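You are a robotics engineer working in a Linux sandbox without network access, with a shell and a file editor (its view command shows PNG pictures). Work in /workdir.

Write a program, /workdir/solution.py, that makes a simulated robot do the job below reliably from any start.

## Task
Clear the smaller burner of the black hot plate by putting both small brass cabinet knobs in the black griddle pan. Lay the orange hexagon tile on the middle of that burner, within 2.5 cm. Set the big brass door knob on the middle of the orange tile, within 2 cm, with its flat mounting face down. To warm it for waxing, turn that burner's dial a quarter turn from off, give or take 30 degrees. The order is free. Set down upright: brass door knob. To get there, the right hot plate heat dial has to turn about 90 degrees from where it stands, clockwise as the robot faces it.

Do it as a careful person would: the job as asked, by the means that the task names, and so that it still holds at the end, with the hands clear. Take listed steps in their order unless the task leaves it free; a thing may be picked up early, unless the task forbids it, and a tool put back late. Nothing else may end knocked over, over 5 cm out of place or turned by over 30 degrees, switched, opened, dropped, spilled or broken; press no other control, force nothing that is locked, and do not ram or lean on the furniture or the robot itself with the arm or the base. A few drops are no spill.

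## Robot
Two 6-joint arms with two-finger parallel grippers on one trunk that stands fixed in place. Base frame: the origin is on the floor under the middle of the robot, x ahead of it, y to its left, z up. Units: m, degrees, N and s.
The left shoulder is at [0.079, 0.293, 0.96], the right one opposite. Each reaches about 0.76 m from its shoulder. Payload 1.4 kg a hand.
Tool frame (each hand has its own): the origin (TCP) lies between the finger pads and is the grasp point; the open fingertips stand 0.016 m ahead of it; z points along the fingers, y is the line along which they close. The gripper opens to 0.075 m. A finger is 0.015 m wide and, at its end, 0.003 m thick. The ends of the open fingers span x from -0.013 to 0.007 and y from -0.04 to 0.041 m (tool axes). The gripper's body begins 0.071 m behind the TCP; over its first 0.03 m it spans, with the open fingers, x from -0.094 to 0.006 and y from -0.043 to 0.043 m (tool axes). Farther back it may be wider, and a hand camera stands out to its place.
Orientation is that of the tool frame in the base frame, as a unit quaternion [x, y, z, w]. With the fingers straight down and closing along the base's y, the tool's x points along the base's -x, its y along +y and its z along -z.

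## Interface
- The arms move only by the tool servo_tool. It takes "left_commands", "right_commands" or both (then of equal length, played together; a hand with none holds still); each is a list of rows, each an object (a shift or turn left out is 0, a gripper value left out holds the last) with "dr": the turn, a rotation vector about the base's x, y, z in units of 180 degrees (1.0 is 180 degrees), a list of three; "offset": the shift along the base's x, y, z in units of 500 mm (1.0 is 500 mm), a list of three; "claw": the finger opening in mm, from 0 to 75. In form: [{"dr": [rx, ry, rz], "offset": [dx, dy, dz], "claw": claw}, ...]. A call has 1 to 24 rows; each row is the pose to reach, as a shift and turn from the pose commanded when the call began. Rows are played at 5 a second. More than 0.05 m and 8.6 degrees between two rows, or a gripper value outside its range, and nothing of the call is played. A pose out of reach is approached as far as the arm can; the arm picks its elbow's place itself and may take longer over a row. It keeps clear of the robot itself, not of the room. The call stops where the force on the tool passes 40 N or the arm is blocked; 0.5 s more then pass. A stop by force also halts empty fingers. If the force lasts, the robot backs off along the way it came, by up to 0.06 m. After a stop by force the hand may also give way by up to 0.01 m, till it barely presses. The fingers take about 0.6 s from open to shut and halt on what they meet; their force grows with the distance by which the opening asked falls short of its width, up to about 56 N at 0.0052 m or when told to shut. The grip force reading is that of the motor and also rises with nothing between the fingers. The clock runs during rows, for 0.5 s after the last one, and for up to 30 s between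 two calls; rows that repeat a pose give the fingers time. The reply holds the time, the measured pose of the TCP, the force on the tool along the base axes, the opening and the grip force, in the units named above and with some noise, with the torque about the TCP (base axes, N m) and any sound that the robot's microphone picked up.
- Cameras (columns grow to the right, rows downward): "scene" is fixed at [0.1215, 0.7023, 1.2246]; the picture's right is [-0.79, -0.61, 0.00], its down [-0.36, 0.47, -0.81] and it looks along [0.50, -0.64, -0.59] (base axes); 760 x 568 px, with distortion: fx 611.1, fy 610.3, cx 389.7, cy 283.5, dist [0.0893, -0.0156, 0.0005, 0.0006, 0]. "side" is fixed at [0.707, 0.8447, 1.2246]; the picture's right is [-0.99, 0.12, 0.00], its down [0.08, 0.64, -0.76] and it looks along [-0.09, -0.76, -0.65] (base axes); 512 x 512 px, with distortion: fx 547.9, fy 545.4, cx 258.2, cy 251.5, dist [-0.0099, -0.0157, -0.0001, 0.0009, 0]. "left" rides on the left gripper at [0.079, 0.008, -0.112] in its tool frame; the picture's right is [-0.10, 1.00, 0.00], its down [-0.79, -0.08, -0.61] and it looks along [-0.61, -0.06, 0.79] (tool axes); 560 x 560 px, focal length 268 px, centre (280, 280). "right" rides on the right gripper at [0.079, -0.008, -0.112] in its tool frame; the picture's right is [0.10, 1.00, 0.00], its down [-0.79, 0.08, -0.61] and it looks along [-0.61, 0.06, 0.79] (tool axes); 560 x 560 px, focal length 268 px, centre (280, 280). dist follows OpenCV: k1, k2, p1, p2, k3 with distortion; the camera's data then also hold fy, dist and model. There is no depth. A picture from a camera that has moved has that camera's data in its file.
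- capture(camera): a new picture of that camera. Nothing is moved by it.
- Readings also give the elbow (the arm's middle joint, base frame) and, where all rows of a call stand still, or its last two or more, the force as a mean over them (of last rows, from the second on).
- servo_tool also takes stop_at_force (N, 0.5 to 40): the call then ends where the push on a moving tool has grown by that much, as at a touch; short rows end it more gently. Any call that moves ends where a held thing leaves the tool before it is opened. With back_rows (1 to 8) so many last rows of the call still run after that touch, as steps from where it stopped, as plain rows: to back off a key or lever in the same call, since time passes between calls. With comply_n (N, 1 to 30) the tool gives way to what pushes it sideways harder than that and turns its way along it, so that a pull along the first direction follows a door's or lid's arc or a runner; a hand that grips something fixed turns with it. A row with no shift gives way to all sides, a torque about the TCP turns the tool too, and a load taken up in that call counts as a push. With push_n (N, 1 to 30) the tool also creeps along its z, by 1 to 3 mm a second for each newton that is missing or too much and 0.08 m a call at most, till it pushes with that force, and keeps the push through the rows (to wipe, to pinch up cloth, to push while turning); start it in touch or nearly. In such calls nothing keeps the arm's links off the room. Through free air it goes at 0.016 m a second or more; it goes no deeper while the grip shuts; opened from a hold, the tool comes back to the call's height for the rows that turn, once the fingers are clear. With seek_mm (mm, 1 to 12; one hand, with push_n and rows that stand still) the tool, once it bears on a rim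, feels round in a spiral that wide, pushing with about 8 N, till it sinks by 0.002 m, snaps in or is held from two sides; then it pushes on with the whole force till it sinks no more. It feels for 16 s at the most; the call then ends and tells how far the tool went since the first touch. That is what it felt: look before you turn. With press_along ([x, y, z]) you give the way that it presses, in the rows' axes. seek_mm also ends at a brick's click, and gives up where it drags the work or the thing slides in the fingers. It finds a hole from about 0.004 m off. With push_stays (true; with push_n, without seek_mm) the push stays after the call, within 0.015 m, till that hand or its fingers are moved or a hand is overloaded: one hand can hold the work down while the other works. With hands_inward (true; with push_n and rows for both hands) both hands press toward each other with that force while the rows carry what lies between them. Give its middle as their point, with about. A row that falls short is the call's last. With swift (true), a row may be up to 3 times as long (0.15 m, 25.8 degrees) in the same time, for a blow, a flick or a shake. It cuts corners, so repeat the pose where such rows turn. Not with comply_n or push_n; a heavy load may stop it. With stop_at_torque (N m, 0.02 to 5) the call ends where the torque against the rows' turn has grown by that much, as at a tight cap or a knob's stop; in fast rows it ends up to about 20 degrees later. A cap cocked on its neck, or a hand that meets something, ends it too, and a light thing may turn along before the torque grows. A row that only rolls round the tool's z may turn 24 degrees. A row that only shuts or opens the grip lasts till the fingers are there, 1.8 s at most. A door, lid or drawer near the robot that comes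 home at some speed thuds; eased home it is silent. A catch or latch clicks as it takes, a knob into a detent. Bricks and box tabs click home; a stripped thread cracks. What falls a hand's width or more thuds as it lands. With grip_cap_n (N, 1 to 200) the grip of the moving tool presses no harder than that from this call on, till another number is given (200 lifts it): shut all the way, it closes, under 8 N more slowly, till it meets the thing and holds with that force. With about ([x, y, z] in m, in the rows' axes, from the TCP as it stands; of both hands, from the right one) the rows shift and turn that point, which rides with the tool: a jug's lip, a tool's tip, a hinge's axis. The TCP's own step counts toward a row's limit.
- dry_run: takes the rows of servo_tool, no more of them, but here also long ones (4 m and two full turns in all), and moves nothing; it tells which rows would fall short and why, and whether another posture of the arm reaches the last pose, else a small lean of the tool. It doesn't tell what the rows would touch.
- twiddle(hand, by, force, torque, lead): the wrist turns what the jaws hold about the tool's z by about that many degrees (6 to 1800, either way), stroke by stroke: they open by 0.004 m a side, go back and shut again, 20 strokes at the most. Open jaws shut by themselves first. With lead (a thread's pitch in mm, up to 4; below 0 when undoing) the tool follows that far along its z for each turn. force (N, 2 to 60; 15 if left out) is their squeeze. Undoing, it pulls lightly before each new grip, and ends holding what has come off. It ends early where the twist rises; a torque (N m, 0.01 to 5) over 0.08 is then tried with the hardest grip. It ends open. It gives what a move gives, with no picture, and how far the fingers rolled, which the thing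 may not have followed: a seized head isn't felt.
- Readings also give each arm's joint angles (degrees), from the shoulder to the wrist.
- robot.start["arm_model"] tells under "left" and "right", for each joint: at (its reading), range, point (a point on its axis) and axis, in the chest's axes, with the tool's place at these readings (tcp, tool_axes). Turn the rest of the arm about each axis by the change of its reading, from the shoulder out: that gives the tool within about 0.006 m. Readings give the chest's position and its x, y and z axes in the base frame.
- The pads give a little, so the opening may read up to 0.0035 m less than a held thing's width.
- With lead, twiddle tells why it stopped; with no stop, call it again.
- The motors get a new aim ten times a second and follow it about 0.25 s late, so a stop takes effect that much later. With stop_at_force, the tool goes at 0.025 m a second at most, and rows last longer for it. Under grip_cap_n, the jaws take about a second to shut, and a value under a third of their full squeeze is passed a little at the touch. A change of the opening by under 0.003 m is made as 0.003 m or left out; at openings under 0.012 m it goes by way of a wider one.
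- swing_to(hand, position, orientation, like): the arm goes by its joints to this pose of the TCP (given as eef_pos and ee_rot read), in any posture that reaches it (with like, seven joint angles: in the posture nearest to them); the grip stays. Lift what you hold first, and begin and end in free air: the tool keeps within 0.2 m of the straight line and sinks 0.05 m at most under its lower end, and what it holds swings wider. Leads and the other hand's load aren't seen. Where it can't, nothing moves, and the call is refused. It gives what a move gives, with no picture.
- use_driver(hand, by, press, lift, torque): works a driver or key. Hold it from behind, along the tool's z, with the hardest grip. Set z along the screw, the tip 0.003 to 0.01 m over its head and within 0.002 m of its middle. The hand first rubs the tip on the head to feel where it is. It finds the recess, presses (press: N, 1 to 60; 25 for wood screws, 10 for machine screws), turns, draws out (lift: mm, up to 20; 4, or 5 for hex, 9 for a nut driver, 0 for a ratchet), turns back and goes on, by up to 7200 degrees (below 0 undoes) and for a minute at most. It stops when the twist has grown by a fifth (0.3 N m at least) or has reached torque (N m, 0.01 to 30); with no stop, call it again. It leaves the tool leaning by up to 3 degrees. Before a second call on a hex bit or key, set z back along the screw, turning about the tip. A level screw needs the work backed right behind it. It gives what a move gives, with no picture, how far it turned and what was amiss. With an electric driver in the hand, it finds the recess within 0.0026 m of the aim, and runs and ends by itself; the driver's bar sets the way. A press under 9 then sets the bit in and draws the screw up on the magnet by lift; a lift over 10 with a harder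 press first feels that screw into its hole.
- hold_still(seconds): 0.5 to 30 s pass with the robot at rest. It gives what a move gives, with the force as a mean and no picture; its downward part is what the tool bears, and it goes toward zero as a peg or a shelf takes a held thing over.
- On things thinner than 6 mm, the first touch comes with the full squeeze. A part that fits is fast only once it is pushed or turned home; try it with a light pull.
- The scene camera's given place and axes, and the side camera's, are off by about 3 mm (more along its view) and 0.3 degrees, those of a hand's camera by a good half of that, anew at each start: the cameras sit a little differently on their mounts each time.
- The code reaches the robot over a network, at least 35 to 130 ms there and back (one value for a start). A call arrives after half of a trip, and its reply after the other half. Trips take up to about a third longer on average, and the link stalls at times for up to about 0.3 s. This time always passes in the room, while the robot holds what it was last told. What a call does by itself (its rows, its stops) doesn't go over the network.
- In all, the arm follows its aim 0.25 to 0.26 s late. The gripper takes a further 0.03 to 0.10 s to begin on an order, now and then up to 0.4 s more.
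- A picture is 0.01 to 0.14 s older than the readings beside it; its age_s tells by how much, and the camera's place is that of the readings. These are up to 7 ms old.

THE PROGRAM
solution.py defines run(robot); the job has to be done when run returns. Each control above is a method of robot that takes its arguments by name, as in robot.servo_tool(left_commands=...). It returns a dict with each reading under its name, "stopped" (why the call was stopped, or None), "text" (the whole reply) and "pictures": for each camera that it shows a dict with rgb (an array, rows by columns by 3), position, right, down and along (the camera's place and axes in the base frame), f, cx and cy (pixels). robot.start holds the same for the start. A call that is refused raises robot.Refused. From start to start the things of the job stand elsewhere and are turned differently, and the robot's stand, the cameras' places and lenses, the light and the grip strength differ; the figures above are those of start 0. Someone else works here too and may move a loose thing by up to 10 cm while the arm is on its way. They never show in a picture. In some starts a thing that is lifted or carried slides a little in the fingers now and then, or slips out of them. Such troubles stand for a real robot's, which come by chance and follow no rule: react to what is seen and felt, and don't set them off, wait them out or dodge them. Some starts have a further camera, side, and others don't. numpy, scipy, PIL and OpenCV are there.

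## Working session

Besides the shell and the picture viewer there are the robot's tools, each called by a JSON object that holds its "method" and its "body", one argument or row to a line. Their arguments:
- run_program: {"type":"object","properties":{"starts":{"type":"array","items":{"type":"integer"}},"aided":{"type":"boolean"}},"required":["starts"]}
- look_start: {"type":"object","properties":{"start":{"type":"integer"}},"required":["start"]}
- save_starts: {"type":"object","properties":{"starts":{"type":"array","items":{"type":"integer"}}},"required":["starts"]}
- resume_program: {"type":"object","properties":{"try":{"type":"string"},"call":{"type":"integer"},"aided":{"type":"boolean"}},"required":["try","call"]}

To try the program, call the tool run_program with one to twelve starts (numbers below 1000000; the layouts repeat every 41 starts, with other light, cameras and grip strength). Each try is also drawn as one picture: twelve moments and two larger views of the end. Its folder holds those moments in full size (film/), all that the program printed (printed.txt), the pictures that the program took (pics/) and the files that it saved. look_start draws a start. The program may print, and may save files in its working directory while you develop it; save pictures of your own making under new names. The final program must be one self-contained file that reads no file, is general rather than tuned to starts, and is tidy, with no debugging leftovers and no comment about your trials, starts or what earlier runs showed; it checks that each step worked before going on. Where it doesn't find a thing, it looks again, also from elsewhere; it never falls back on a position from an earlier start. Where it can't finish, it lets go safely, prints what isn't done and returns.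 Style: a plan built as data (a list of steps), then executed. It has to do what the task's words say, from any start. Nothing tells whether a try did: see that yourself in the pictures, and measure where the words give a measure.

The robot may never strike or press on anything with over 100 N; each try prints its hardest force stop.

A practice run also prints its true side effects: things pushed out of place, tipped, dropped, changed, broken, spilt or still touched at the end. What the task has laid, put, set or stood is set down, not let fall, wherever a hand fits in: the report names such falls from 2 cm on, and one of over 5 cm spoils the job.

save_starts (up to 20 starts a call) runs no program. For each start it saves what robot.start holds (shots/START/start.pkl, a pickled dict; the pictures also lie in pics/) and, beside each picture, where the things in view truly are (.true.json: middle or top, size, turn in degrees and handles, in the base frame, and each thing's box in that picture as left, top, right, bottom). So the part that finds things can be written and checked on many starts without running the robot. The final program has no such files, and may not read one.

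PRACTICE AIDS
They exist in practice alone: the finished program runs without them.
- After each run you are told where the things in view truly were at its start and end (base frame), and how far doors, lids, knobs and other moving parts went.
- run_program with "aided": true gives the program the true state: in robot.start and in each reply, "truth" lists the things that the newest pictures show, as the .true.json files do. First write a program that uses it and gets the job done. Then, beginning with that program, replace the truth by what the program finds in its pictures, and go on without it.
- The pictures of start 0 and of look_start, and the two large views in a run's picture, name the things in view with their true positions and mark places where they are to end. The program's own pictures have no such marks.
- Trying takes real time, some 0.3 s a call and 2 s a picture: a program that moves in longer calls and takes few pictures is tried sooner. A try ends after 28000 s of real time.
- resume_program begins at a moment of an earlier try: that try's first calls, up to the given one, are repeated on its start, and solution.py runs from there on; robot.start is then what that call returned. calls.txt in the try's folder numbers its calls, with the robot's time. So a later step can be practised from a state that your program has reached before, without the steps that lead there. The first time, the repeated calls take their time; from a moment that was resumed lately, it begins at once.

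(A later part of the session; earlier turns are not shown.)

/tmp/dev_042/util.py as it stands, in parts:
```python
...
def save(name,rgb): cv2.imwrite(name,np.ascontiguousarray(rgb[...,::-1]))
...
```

```bash
cd /workdir/dev; cat p9.py
```

```text
# ---------------------------------------------------------------- the job

OVERHANG_SHARE = 0.68
PUSH_SINKS = (0.001, 0.004, -0.0015, 0.007)
QUARTER_TURN = 90
PLATE_PULL, PAN_PUSH, PAN_LEEWAY = 0.032, 0.025, 0.038


class Job(Worker):
    """The steps of the job, and the checks that tell whether they are done."""

    def __init__(self, robot):
        super().__init__(robot)
        self.nudges = 0
        self.vain_pushes = 0
        self.pushed_from = np.zeros(3)
        self.dial = 0.0

    def in_pan(self, knob):
        return knob.seen() and flat_distance(knob.middle, self.site.pose("pan")[:3]) < PAN_FLOOR_RADIUS

    def knobs_in_pan(self):
        return sum(map(self.in_pan, self.knobs))

    def tile_on_burner(self):
        return self.tile.seen() and flat_distance(self.tile.middle, self.burner()) < BURNER_RADIUS

    def tile_overhangs(self):
        return self.tile_on_burner() or self.tile.seen() and bool(self.scoops())

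    def tile_centred(self):
        """The leeway grows toward the job's own when nudging does not help, or once the door knob stands on the tile."""
        leeway = np.interp(self.nudges + 5 * self.door_knob_on_tile(), [2, 6], [0.012, 0.025])
        return self.tile.seen() and flat_distance(self.tile.middle, self.burner()) < leeway

    def door_knob_on_tile(self, leeway=TILE_CORNER):
        knob = self.door_knob
        return knob.seen() and self.tile.seen() and knob.axes[2, 2] > 0.9 and flat_distance(knob.middle, self.tile.middle) < leeway

    def dial_turned(self):
        return abs(self.dial - QUARTER_TURN) < 15

    def ledges(self):
        """For each edge of what the tile lies on: the way inward, how far the tile stands out and how far it may."""
        solids = [solid for solid in self.supports(self.tile) if len(solid.half) == 2]
        solid = min(solids, key=lambda solid: abs(solid.top - self.tile.base()[2]))
        for inward, half in zip(level(solid.heading + 90 * np.arange(4)), 2 * solid.half):
            extent = -(tile_corners(self.tile.axes) @ inward).min()
            yield inward, extent - half - (self.tile.middle - solid.centre) @ inward, OVERHANG_SHARE * extent

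    def scoops(self):
        """The moves that could take the tile where it lies."""
        return possible(plan_scoop, [(arm, self.tile, inward, overhang, self.burner(), self.obstacles(self.tile))
                                     for inward, overhang, most in self.ledges() if overhang > most - 0.008 for arm in self.arms])

    def free_spots(self, thing):
        """Places for a thing's middle where it could stand for a while."""
        solids, obstacles = self.site.solids(), self.obstacles(thing)
        spots = self.site.point(grid(np.arange(-0.225, 0.06, 0.02), np.arange(-0.165, 0.14, 0.02), [0]))
        spots[:, 2] = support(obstacles, spots)
        spots = spots[np.isin(spots[:, 2], [solids[name].top for name in ("counter", "plate", "burner")])]
        spots = spots[even(obstacles, spots, thing.radius + 0.003)]
        return spots[::len(spots) // 20 + 1] + thing.height / 2 * Z

    def carry(self, thing, grasp, goals):
        """Set a round thing down at one of the goals or where the other arm can take it on; if far off, just nearer."""
        take, put, place = plan_carry(self.arms, grasp, thing.middle, goals, self.free_spots(thing), self.obstacles(thing))
        arm = take.arm
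        self.pinch(thing, grasp, take)
        by_its_edge = arm.opening() < 0.88 * 2 * thing.radius and not on_its_side(thing.axes)
        if take.cost > (0.5 if by_its_edge else 4):
            for move in possible(plan_drag, [(arm, thing, grasp.opening, self.obstacles(thing))]):
                return self.drag(thing, grasp, move)
        held = self.take(arm, thing, grasp, thing.middle + take.shift, thing.axes)
        tool = put.axes[2]
        self.travel(Move(arm, [place + LIFT * Z - tool @ held[0]], [tool], grasp.opening))
        held = self.check_hold(arm, thing, held, [self.look(arm)])
        lowest = (thing.pieces @ (tool @ held[1]).T)[..., 2].min()
        down = place - (thing.height / 2 + lowest) * Z - tool @ held[0]
        arm.glide(down + 0.005 * Z, tool, step=0.005)
        arm.settle(down + 0.005 * Z, tool)
        arm.glide(down - 0.002 * Z, step=0.0015, load=0, learn=False)
        arm.grip(grasp.opening)
        thing.middle, thing.axes = place, tool @ take.axes[2].T @ thing.axes
        self.cargo, thing.disturbed = None, False
        arm.glide(put.tcps[1] + down - put.tcps[2])
        arm.glide(put.tcps[0])

    def remedy(self, knob):
        """What to do first, if anything, where the fingers can hardly get at a knob on the hot plate."""
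        def cost(pull, push):
            shift = -pull * level(self.site.pose("plate")[3])
            solids = [replace(solid, centre=solid.centre + shift) for solid in with_pan_moved(self.obstacles(knob), pan, push)]
            return min(ways_to_hold(arm, KNOB_GRASP, knob.middle[None] + shift, solids)[2].min() for arm in self.arms)

        pan = self.site.pose("pan")[:3]
        here = cost(0, 0)
        if here < AWKWARD or self.site.solids()["plate"].rim_distance(knob.middle) > 0:
            return None
        enough, distance = min(here - 2, BLOCKED), min(PAN_PUSH, PAN_LEEWAY - self.out_of_place("pan"))
        pushes = possible(plan_pan_push, [(self.arms, pan, way, distance, self.obstacles())
                                          for way in level(heading_of(pan - knob.middle) - [20, 35, 50]) if distance > 0.008])
        helpful = [replace(push, cost=push.cost / 2 + then) for push in pushes if (then := cost(0, push.slide)) < enough]
        if helpful:
            return partial(self.push_pan, cheapest(helpful, "push the pan"))
        slides = [0] + [push.slide for push in pushes]
        if self.out_of_place("plate") < PLATE_PULL / 2 and any(cost(PLATE_PULL, slide) < enough for slide in slides):
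            return self.draw_plate
        return None

    def shove(self, arm, way, distance):
        """Move the hand against something heavy till it has truly gone that far. The work place is then to be found anew."""
        self.surveyed, start = False, arm.pose()[0]
        with suppress(Trouble):
            for _ in range(12):
                if (arm.pose()[0] - start) @ way < distance:
                    arm.glide(arm.goal()[0] + 0.005 * way, step=0.002, learn=False)
            arm.glide(arm.pose()[0], learn=False)

    def push_pan(self, move):
        """Ease the pan a little aside, to make room for the fingers."""
        arm, stroke = move.arm, move.tcps[3] - move.tcps[2]
        self.travel(move)
        self.look(arm)
        arm.glide(*move.pose(1))
        arm.settle(*move.pose(1))
        arm.glide(*move.pose(2), step=0.004, learn=False, stop_at_force=25)
        self.shove(arm, level(heading_of(stroke)), np.linalg.norm(stroke) - 0.006)
        arm.glide(*move.pose(4), step=0.005, learn=False)
        arm.glide(*move.pose(5))

    def move_knob(self):
        """Take a knob to the pan: the first one to the far side, so that the second need not be lifted over it."""
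        waiting = [knob for knob in self.knobs if not self.in_pan(knob)]
        knob = min(needed(*waiting), key=lambda knob: self.site.local(knob.middle)[0])
        if remedy := self.remedy(knob):
            return remedy()
        pan = self.site.pose("pan")[:3] + (PAN_FLOOR + knob.height / 2) * Z
        goals = [goal for goal in pan + np.r_[circle(0.035, count=8), circle(0.065, count=12)]
                 if all(flat_distance(goal, other.middle) > 0.05 for other in self.knobs if other.seen())]
        nearness = -1 if len(waiting) > 1 else 1
        goals.sort(key=lambda goal: nearness * flat_distance(goal, knob.middle) + 2 * flat_distance(goal, pan))
        self.carry(knob, KNOB_GRASP, goals)

    def push(self, move):
        """Slide the tile with a planned push; if the last one did not move it, at another height.

        If a finger lands on something on its way down, the push goes just over that.
        """
        self.vain_pushes += flat_distance(self.tile.middle, self.pushed_from) < 0.006
        move.tcps[1:4, 2] -= PUSH_SINKS[self.vain_pushes % len(PUSH_SINKS)]
        arm = move.arm
        self.travel(move)
        self.aim(self.tile, move)
        arm.glide(*move.pose(1))
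        arm.settle(*move.pose(1))
        with suppress(Trouble):
            arm.glide(*move.pose(2), step=0.004, learn=False, stop_at_force=25)
        too_high = arm.pose()[0][2] - move.pose(2)[0][2]
        if too_high > 0.005:
            move.tcps[2:5, 2] += too_high + 0.001
            arm.glide(*move.pose(2), learn=False)
        self.pushed_from = self.tile.middle
        arm.glide(*move.pose(3), step=0.003, learn=False)
        self.tile.middle = self.tile.middle + move.slide
        arm.glide(*move.pose(4), step=0.005, learn=False)
        arm.glide(*move.pose(5))

    def draw_tile(self):
        """The tile is too wide for the fingers, so slide it out over the handiest edge of what it lies on."""
        tile, = needed(self.tile)
        ledges = [(self.arms, tile, inward, most - overhang, most, self.burner(), self.obstacles(tile))
                  for inward, overhang, most in self.ledges() if 0.004 < most - overhang < 0.5]
        self.push(cheapest(possible(plan_draw, ledges), "slide the tile over an edge"))

    def lay_tile(self):
        """Pinch the tile by its faces where it overhangs, and lay it on the burner."""
        tile, = needed(self.tile)
        scoop = cheapest(self.scoops(), "get under the tile")
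        arm = scoop.arm
        self.travel(scoop)
        self.aim(tile, scoop)
        arm.glide(*scoop.pose(1))
        arm.settle(*scoop.pose(1))
        arm.glide(*scoop.pose(2), step=0.004)
        arm.settle(*scoop.pose(2), limit=0.01, tries=2)
        arm.glide(*scoop.pose(3), step=0.002, learn=False)
        middle, axes = tilted(tile, scoop.axes[3])
        held = self.take(arm, tile, TILE_GRASP, middle + scoop.shift, axes, scoop.slide)
        self.travel(plan_lay(arm, scoop.axes[3], *held, self.burner(), self.obstacles()))
        held = self.check_hold(arm, tile, held, [self.look(arm)] + self.fixed_views())
        lay = plan_lay(arm, scoop.axes[3], *held, self.burner(), self.obstacles())
        self.travel(lay)
        arm.settle(*lay.pose(0))
        arm.glide(*lay.pose(1), step=0.004, learn=False)
        arm.glide(*lay.pose(2), step=0.004, claw=lay.opening, load=0, learn=False)
        self.cargo = None
        arm.glide(*lay.pose(3), step=0.004, learn=False)
        arm.glide(*lay.pose(4))

    def centre_tile(self):
        """Nudge the tile toward the burner's middle with the shut fingers."""
        tile, = needed(self.tile)
        if self.door_knob_on_tile():
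            return self.carry(self.door_knob, DOOR_KNOB_GRASP, self.free_spots(self.door_knob))
        self.nudges += 1
        miss = flat_distance(self.burner(), tile.middle)
        way, distance = level(heading_of(self.burner() - tile.middle)), min(miss - 0.003, 0.035)
        self.push(plan_nudge(self.arms, tile, way, distance, self.obstacles(tile)))

    def stand_door_knob(self):
        knob, tile = needed(self.door_knob, self.tile)
        if knob.axes[2, 2] < 0.9:
            raise Trouble("the door knob has fallen over")
        self.carry(knob, DOOR_KNOB_GRASP, [tile.middle + (tile.height + knob.height) / 2 * Z])

    def dial_pose(self):
        return self.site.point(DIAL_FOOT), self.site.pose("plate")[3]

    def look_at_dial(self, arm):
        """Read the dial's angle with a hand's camera. Returns where its foot shows."""
        foot, self.dial = read_dial(self.look(arm), *self.dial_pose())
        return foot

    def grip_dial(self, move):
        """Go to the dial, check with the hand's camera how it stands, and take hold of it."""
        arm, foot, angle = move.arm, self.dial_pose()[0], self.dial
        self.travel(move)
        self.look(arm)
        arm.glide(*move.pose(1))
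        move.shift = self.look_at_dial(arm) - foot
        if abs(self.dial - angle) > 12:
            raise Trouble("the dial does not stand as it did")
        arm.settle(*move.pose(1))
        arm.glide(*move.pose(2), step=0.004, learn=False)
        arm.grip(0, force=30)
        if not 0.004 < arm.opening() < DIAL_WIDTH + 0.006:
            raise Trouble("the fingers did not get hold of the dial")

    def draw_plate(self):
        """Ease the hot plate a little nearer by the dial, which also swings toward the plate's middle."""
        foot, heading = self.dial_pose()
        move = plan_turn(self.arms, foot, heading, 0, self.obstacles(), drift=1.4 * PLATE_PULL * level(heading + 150))
        arm, way = move.arm, -level(heading)
        self.grip_dial(move)
        arm.grip(0)
        self.shove(arm, way, PLATE_PULL - self.out_of_place("plate"))
        arm.grip(move.opening)
        arm.glide(arm.goal()[0] + 0.035 * way + 0.008 * Z, step=0.005, learn=False)
        arm.glide(arm.goal()[0] + 0.09 * Z)

    def turn_dial(self):
        """Turn the dial by what it lacks, or by half of that where the wrist can't do more."""
        move = plan_turn(self.arms, *self.dial_pose(), QUARTER_TURN - self.dial, self.obstacles())
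        arm = move.arm
        self.grip_dial(move)
        arm.follow(arm.solve(*move.pose(np.s_[3:-1])), learn=False)
        arm.grip(move.opening)
        arm.glide(*move.pose(-1), step=0.005, learn=False)
        self.look_at_dial(arm)
        arm.glide(arm.goal()[0] + 0.04 * Z)


def needed(*things):
    """The things that a step can't go on without, provided that their places are known."""
    for thing in things:
        if not thing.seen():
            raise Trouble(f"the {thing.name} is nowhere to be seen")
    return things


@dataclass(frozen=True)
class Step:
    aim: str
    done: callable
    action: callable
    tries: int


PLAN = [
    Step("the work place found", lambda job: job.surveyed, Job.survey, 10),
    Step("one cabinet knob in the pan", lambda job: job.knobs_in_pan() > 0, Job.move_knob, 18),
    Step("both cabinet knobs in the pan", lambda job: job.knobs_in_pan() > 1, Job.move_knob, 18),
    Step("the tile drawn over an edge", Job.tile_overhangs, Job.draw_tile, 8),
    Step("the tile on the burner", Job.tile_on_burner, Job.lay_tile, 5),
    Step("the tile on the burner's middle", Job.tile_centred, Job.centre_tile, 7),
    Step("the door knob upright on the tile's middle", lambda job: job.door_knob_on_tile(0.013), Job.stand_door_knob, 10),
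    Step("the dial a quarter turn from off", Job.dial_turned, Job.turn_dial, 6),
]


def attempt(action, job, *details):
    """Run an action; if it goes wrong, say so and leave the hand empty and clear."""
    try:
        action(job, *details)
        return True
    except Trouble as trouble:
        print(f"Trouble: {trouble}")
    try:
        job.let_go()
    except Trouble as trouble:
        print(f"Trouble while letting go: {trouble}")
    return False


def undone(job):
    return [step for step in PLAN if not step.done(job)]


def run(robot):
    """Work on the first step of the plan that is not done, look at the result, and so on till all are done."""
    job = Job(robot)
    tries_left = {step: step.tries for step in PLAN}
    while (steps := undone(job)) and tries_left[steps[0]]:
        tries_left[steps[0]] -= 1
        print(f"Next: {steps[0].aim}")
        went_well = attempt(steps[0].action, job)
        if job.surveyed:
            attempt(Job.look_around, job, not went_well)
        if not job.surveyed or not undone(job):
            attempt(Job.rest, job)
    attempt(Job.rest, job)
    print("Not done: " + "; ".join(step.aim for step in undone(job)) if undone(job) else "The job is done.")
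```

View /workdir/runs/067_start271/film.png

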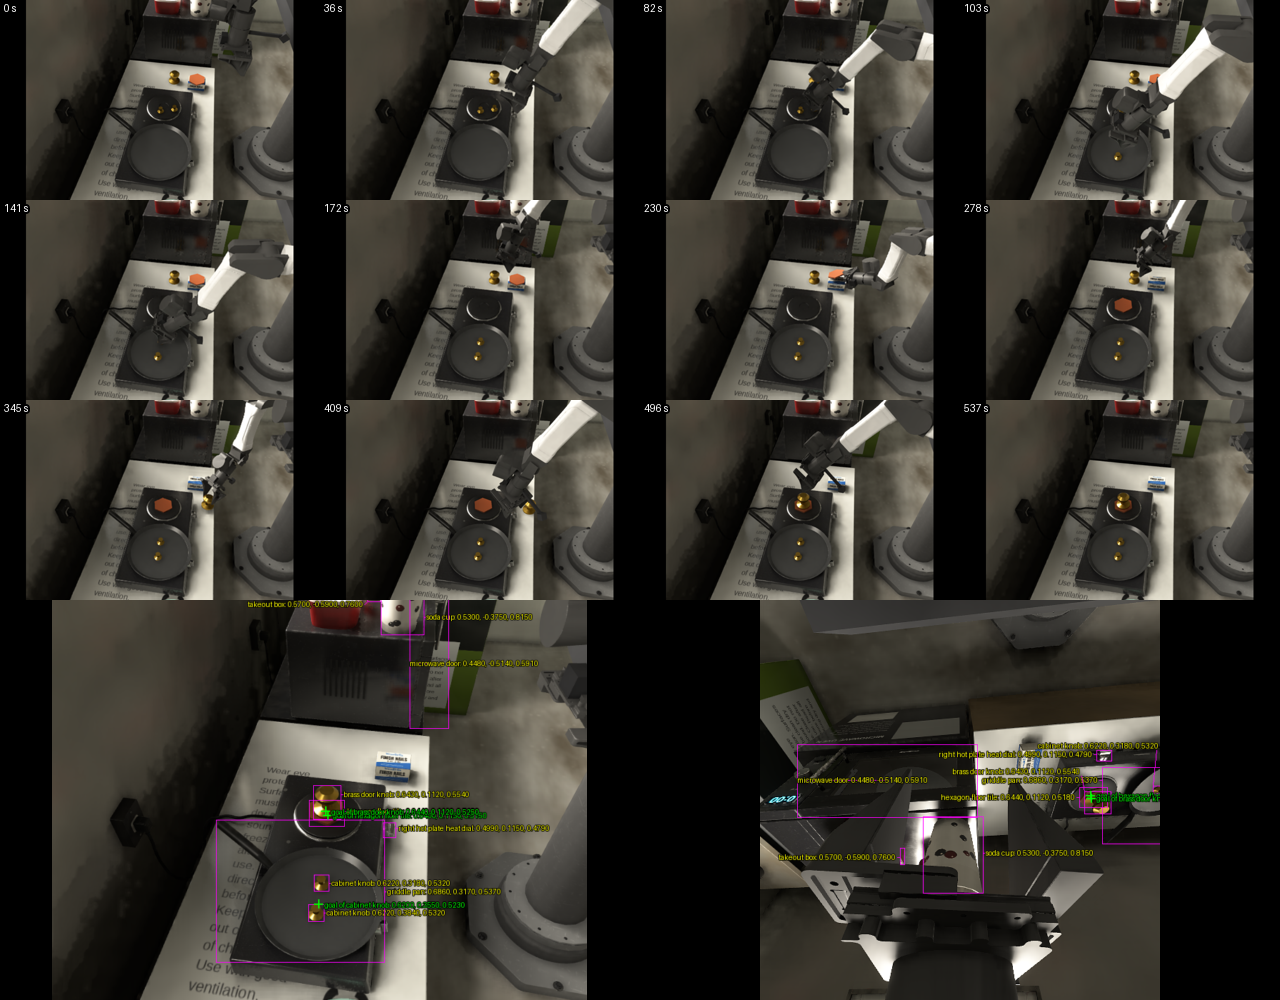

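View /workdir/runs/067_start266/film.png

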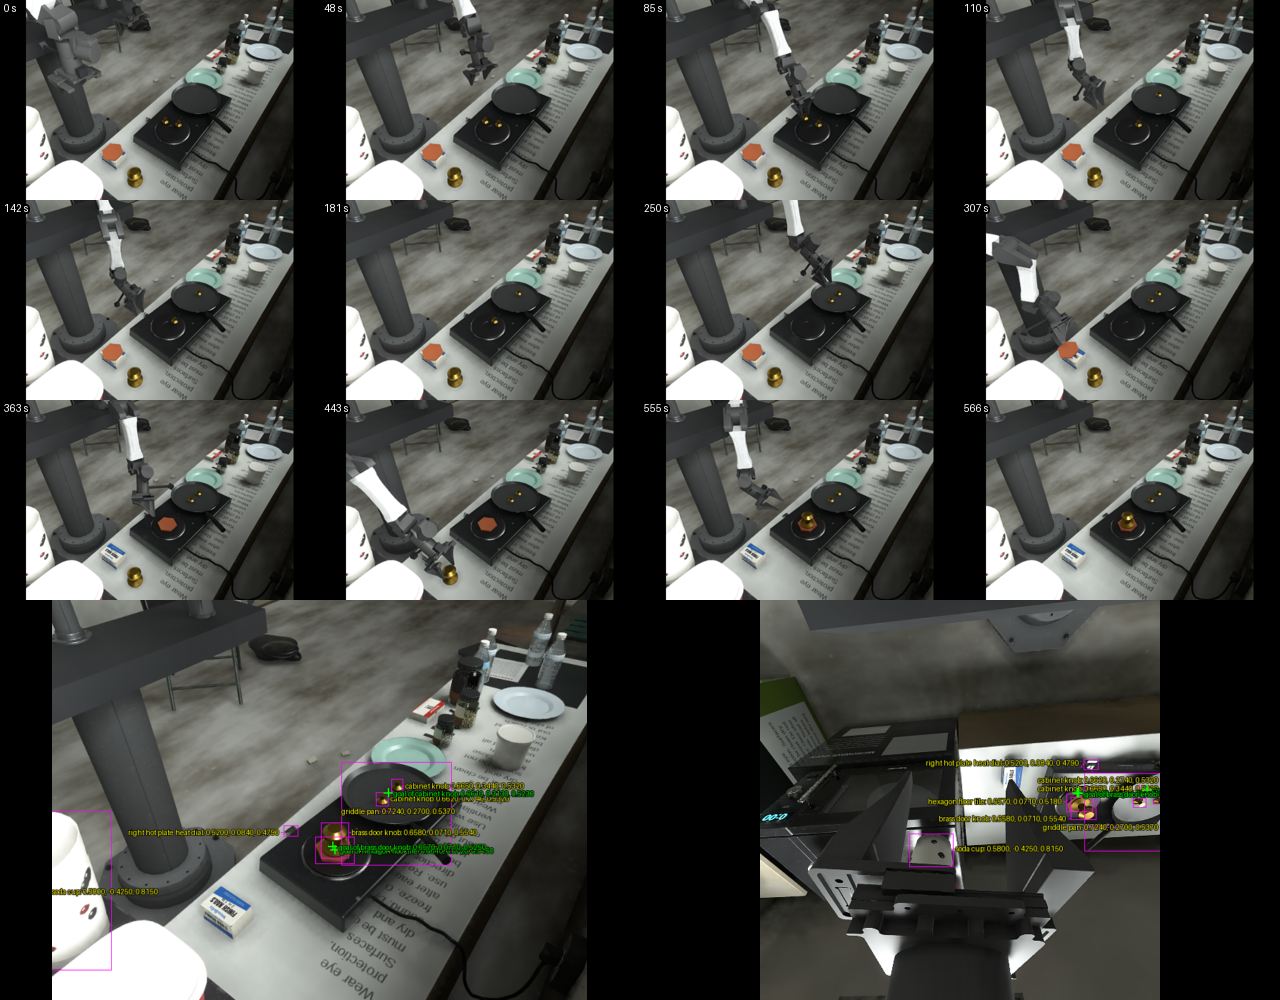

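```bash
cd /workdir/dev; cp ../solution.py keep_067.py; ls ../runs/067_start271 ../runs/067_start271/pics | head -120; cut -c1-200 ../runs/067_start271/calls.txt | sed -n 110,200p
```

```text
../runs/067_start271:
calls.txt
film
film.png
pics
printed.txt
solution.py

../runs/067_start271/pics:
000_left.json
000_left.png
000_right.json
000_right.png
000_scene.json
000_scene.png
000_side.json
000_side.png
001_scene.json
001_scene.png
002_side.json
002_side.png
003_left.json
003_left.png
004_right.json
004_right.png
008_right.json
008_right.png
014_left.json
014_left.png
015_left.json
015_left.png
017_scene.json
017_scene.png
018_side.json
018_side.png
021_left.json
021_left.png
023_left.json
023_left.png
035_left.json
035_left.png
044_left.json
044_left.png
045_scene.json
045_scene.png
046_side.json
046_side.png
049_left.json
049_left.png
051_left.json
051_left.png
062_left.json
062_left.png
070_left.json
070_left.png
071_scene.json
071_scene.png
072_side.json
072_side.png
078_right.json
078_right.png
086_right.json
086_right.png
087_scene.json
087_scene.png
088_side.json
088_side.png
095_left.json
095_left.png
104_left.json
104_left.png
105_scene.json
105_scene.png
106_side.json
106_side.png
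112_left.json
112_left.png
113_scene.json
113_scene.png
114_side.json
114_side.png
120_right.json
120_right.png
123_right.json
123_right.png
137_right.json
137_right.png
138_scene.json
138_scene.png
139_side.json
139_side.png
141_right.json
141_right.png
144_right.json
144_right.png
156_right.json
156_right.png
162_right.json
162_right.png
163_scene.json
163_scene.png
164_side.json
164_side.png
169_left.json
169_left.png
171_left.json
171_left.png
183_left.json
183_left.png
184_scene.json
184_scene.png
185_side.json
185_side.png
187_left.json
187_left.png
189_left.json
189_left.png
195_left.json
195_left.png
196_scene.json
110 297.9 s servo_tool
111 300.5 s servo_tool
112 303.4 s servo_tool
113 303.5 s capture
114 305.4 s capture
115 305.6 s capture
116 317.9 s servo_tool
117 318.0 s capture
118 321.9 s servo_tool
119 322.1 s capture
120 326.0 s servo_tool
121 327.4 s servo_tool
122 328.7 s servo_tool
123 330.1 s servo_tool
124 331.7 s servo_tool
125 333.2 s servo_tool
126 334.6 s servo_tool
127 336.2 s servo_tool
128 338.7 s servo_tool
129 344.6 s servo_tool
130 344.7 s capture
131 347.5 s servo_tool
132 349.6 s servo_tool
133 351.0 s servo_tool
134 353.2 s servo_tool
135 355.9 s servo_tool
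136 356.0 s capture
137 357.2 s capture
138 357.4 s capture
139 372.6 s servo_tool
140 375.3 s servo_tool
141 380.7 s servo_tool
142 380.8 s capture
143 384.6 s servo_tool
144 384.7 s capture
145 388.6 s servo_tool
146 390.1 s servo_tool
147 391.5 s servo_tool
148 393.7 s servo_tool
149 395.1 s servo_tool
150 396.6 s servo_tool
151 399.3 s servo_tool
152 401.6 s servo_tool
153 404.4 s servo_tool
154 407.3 s servo_tool
155 407.4 s capture
156 409.4 s capture
157 409.7 s capture
158 422.9 s servo_tool
159 423.0 s capture
160 426.7 s servo_tool
161 426.8 s capture
162 429.2 s servo_tool
163 431.5 s servo_tool
164 434.3 s servo_tool
165 437.0 s servo_tool
166 437.1 s capture
167 439.1 s capture
168 439.3 s capture
169 444.0 s servo_tool
170 446.1 s servo_tool
171 446.3 s capture
172 448.2 s capture
173 448.5 s capture
174 459.5 s servo_tool
175 459.6 s capture
176 463.1 s servo_tool
177 463.2 s capture
178 466.9 s servo_tool
179 468.4 s servo_tool
180 469.8 s servo_tool
181 472.2 s servo_tool
182 473.7 s servo_tool
183 475.1 s servo_tool
184 477.6 s servo_tool
185 483.5 s servo_tool
186 483.6 s capture
187 486.3 s servo_tool
188 488.3 s servo_tool
189 489.7 s servo_tool
190 492.0 s servo_tool
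191 494.6 s servo_tool
192 494.7 s capture
193 495.6 s capture
194 495.9 s capture
195 501.7 s servo_tool
196 501.8 s capture
197 505.5 s servo_tool
198 505.6 s capture
199 507.4 s servo_tool
200 508.5 s servo_tool
```

```bash
cd /workdir/dev; ls ../runs/067_start271/pics | grep png | tail -32 | tr '\n' ' '; python - <<'E'
from PIL import Image, ImageDraw
import glob,os
fs=[f for f in sorted(glob.glob('../runs/067_start271/pics/*.png')) if 183<=int(os.path.basename(f)[:3])<=206]
W=Image.new('RGB',(5*380,((len(fs)+4)//5)*380))
for i,f in enumerate(fs):
    im=Image.open(f).convert('RGB'); im.thumbnail((380,380)); ImageDraw.Draw(im).text((4,4),os.path.basename(f),fill='yellow'); W.paste(im,((i%5)*380,(i//5)*380))
W.save('m0.png'); print(len(fs))
E
```

```text
144_right.png 156_right.png 162_right.png 163_scene.png 164_side.png 169_left.png 171_left.png 183_left.png 184_scene.png 185_side.png 187_left.png 189_left.png 195_left.png 196_scene.png 197_side.png 200_left.png 201_scene.png 202_side.png 204_left.png 206_left.png 216_left.png 222_left.png 223_scene.png 224_side.png 226_left.png 228_left.png 238_left.png 240_left.png 241_scene.png 242_side.png 245_scene.png 246_side.png 13
```

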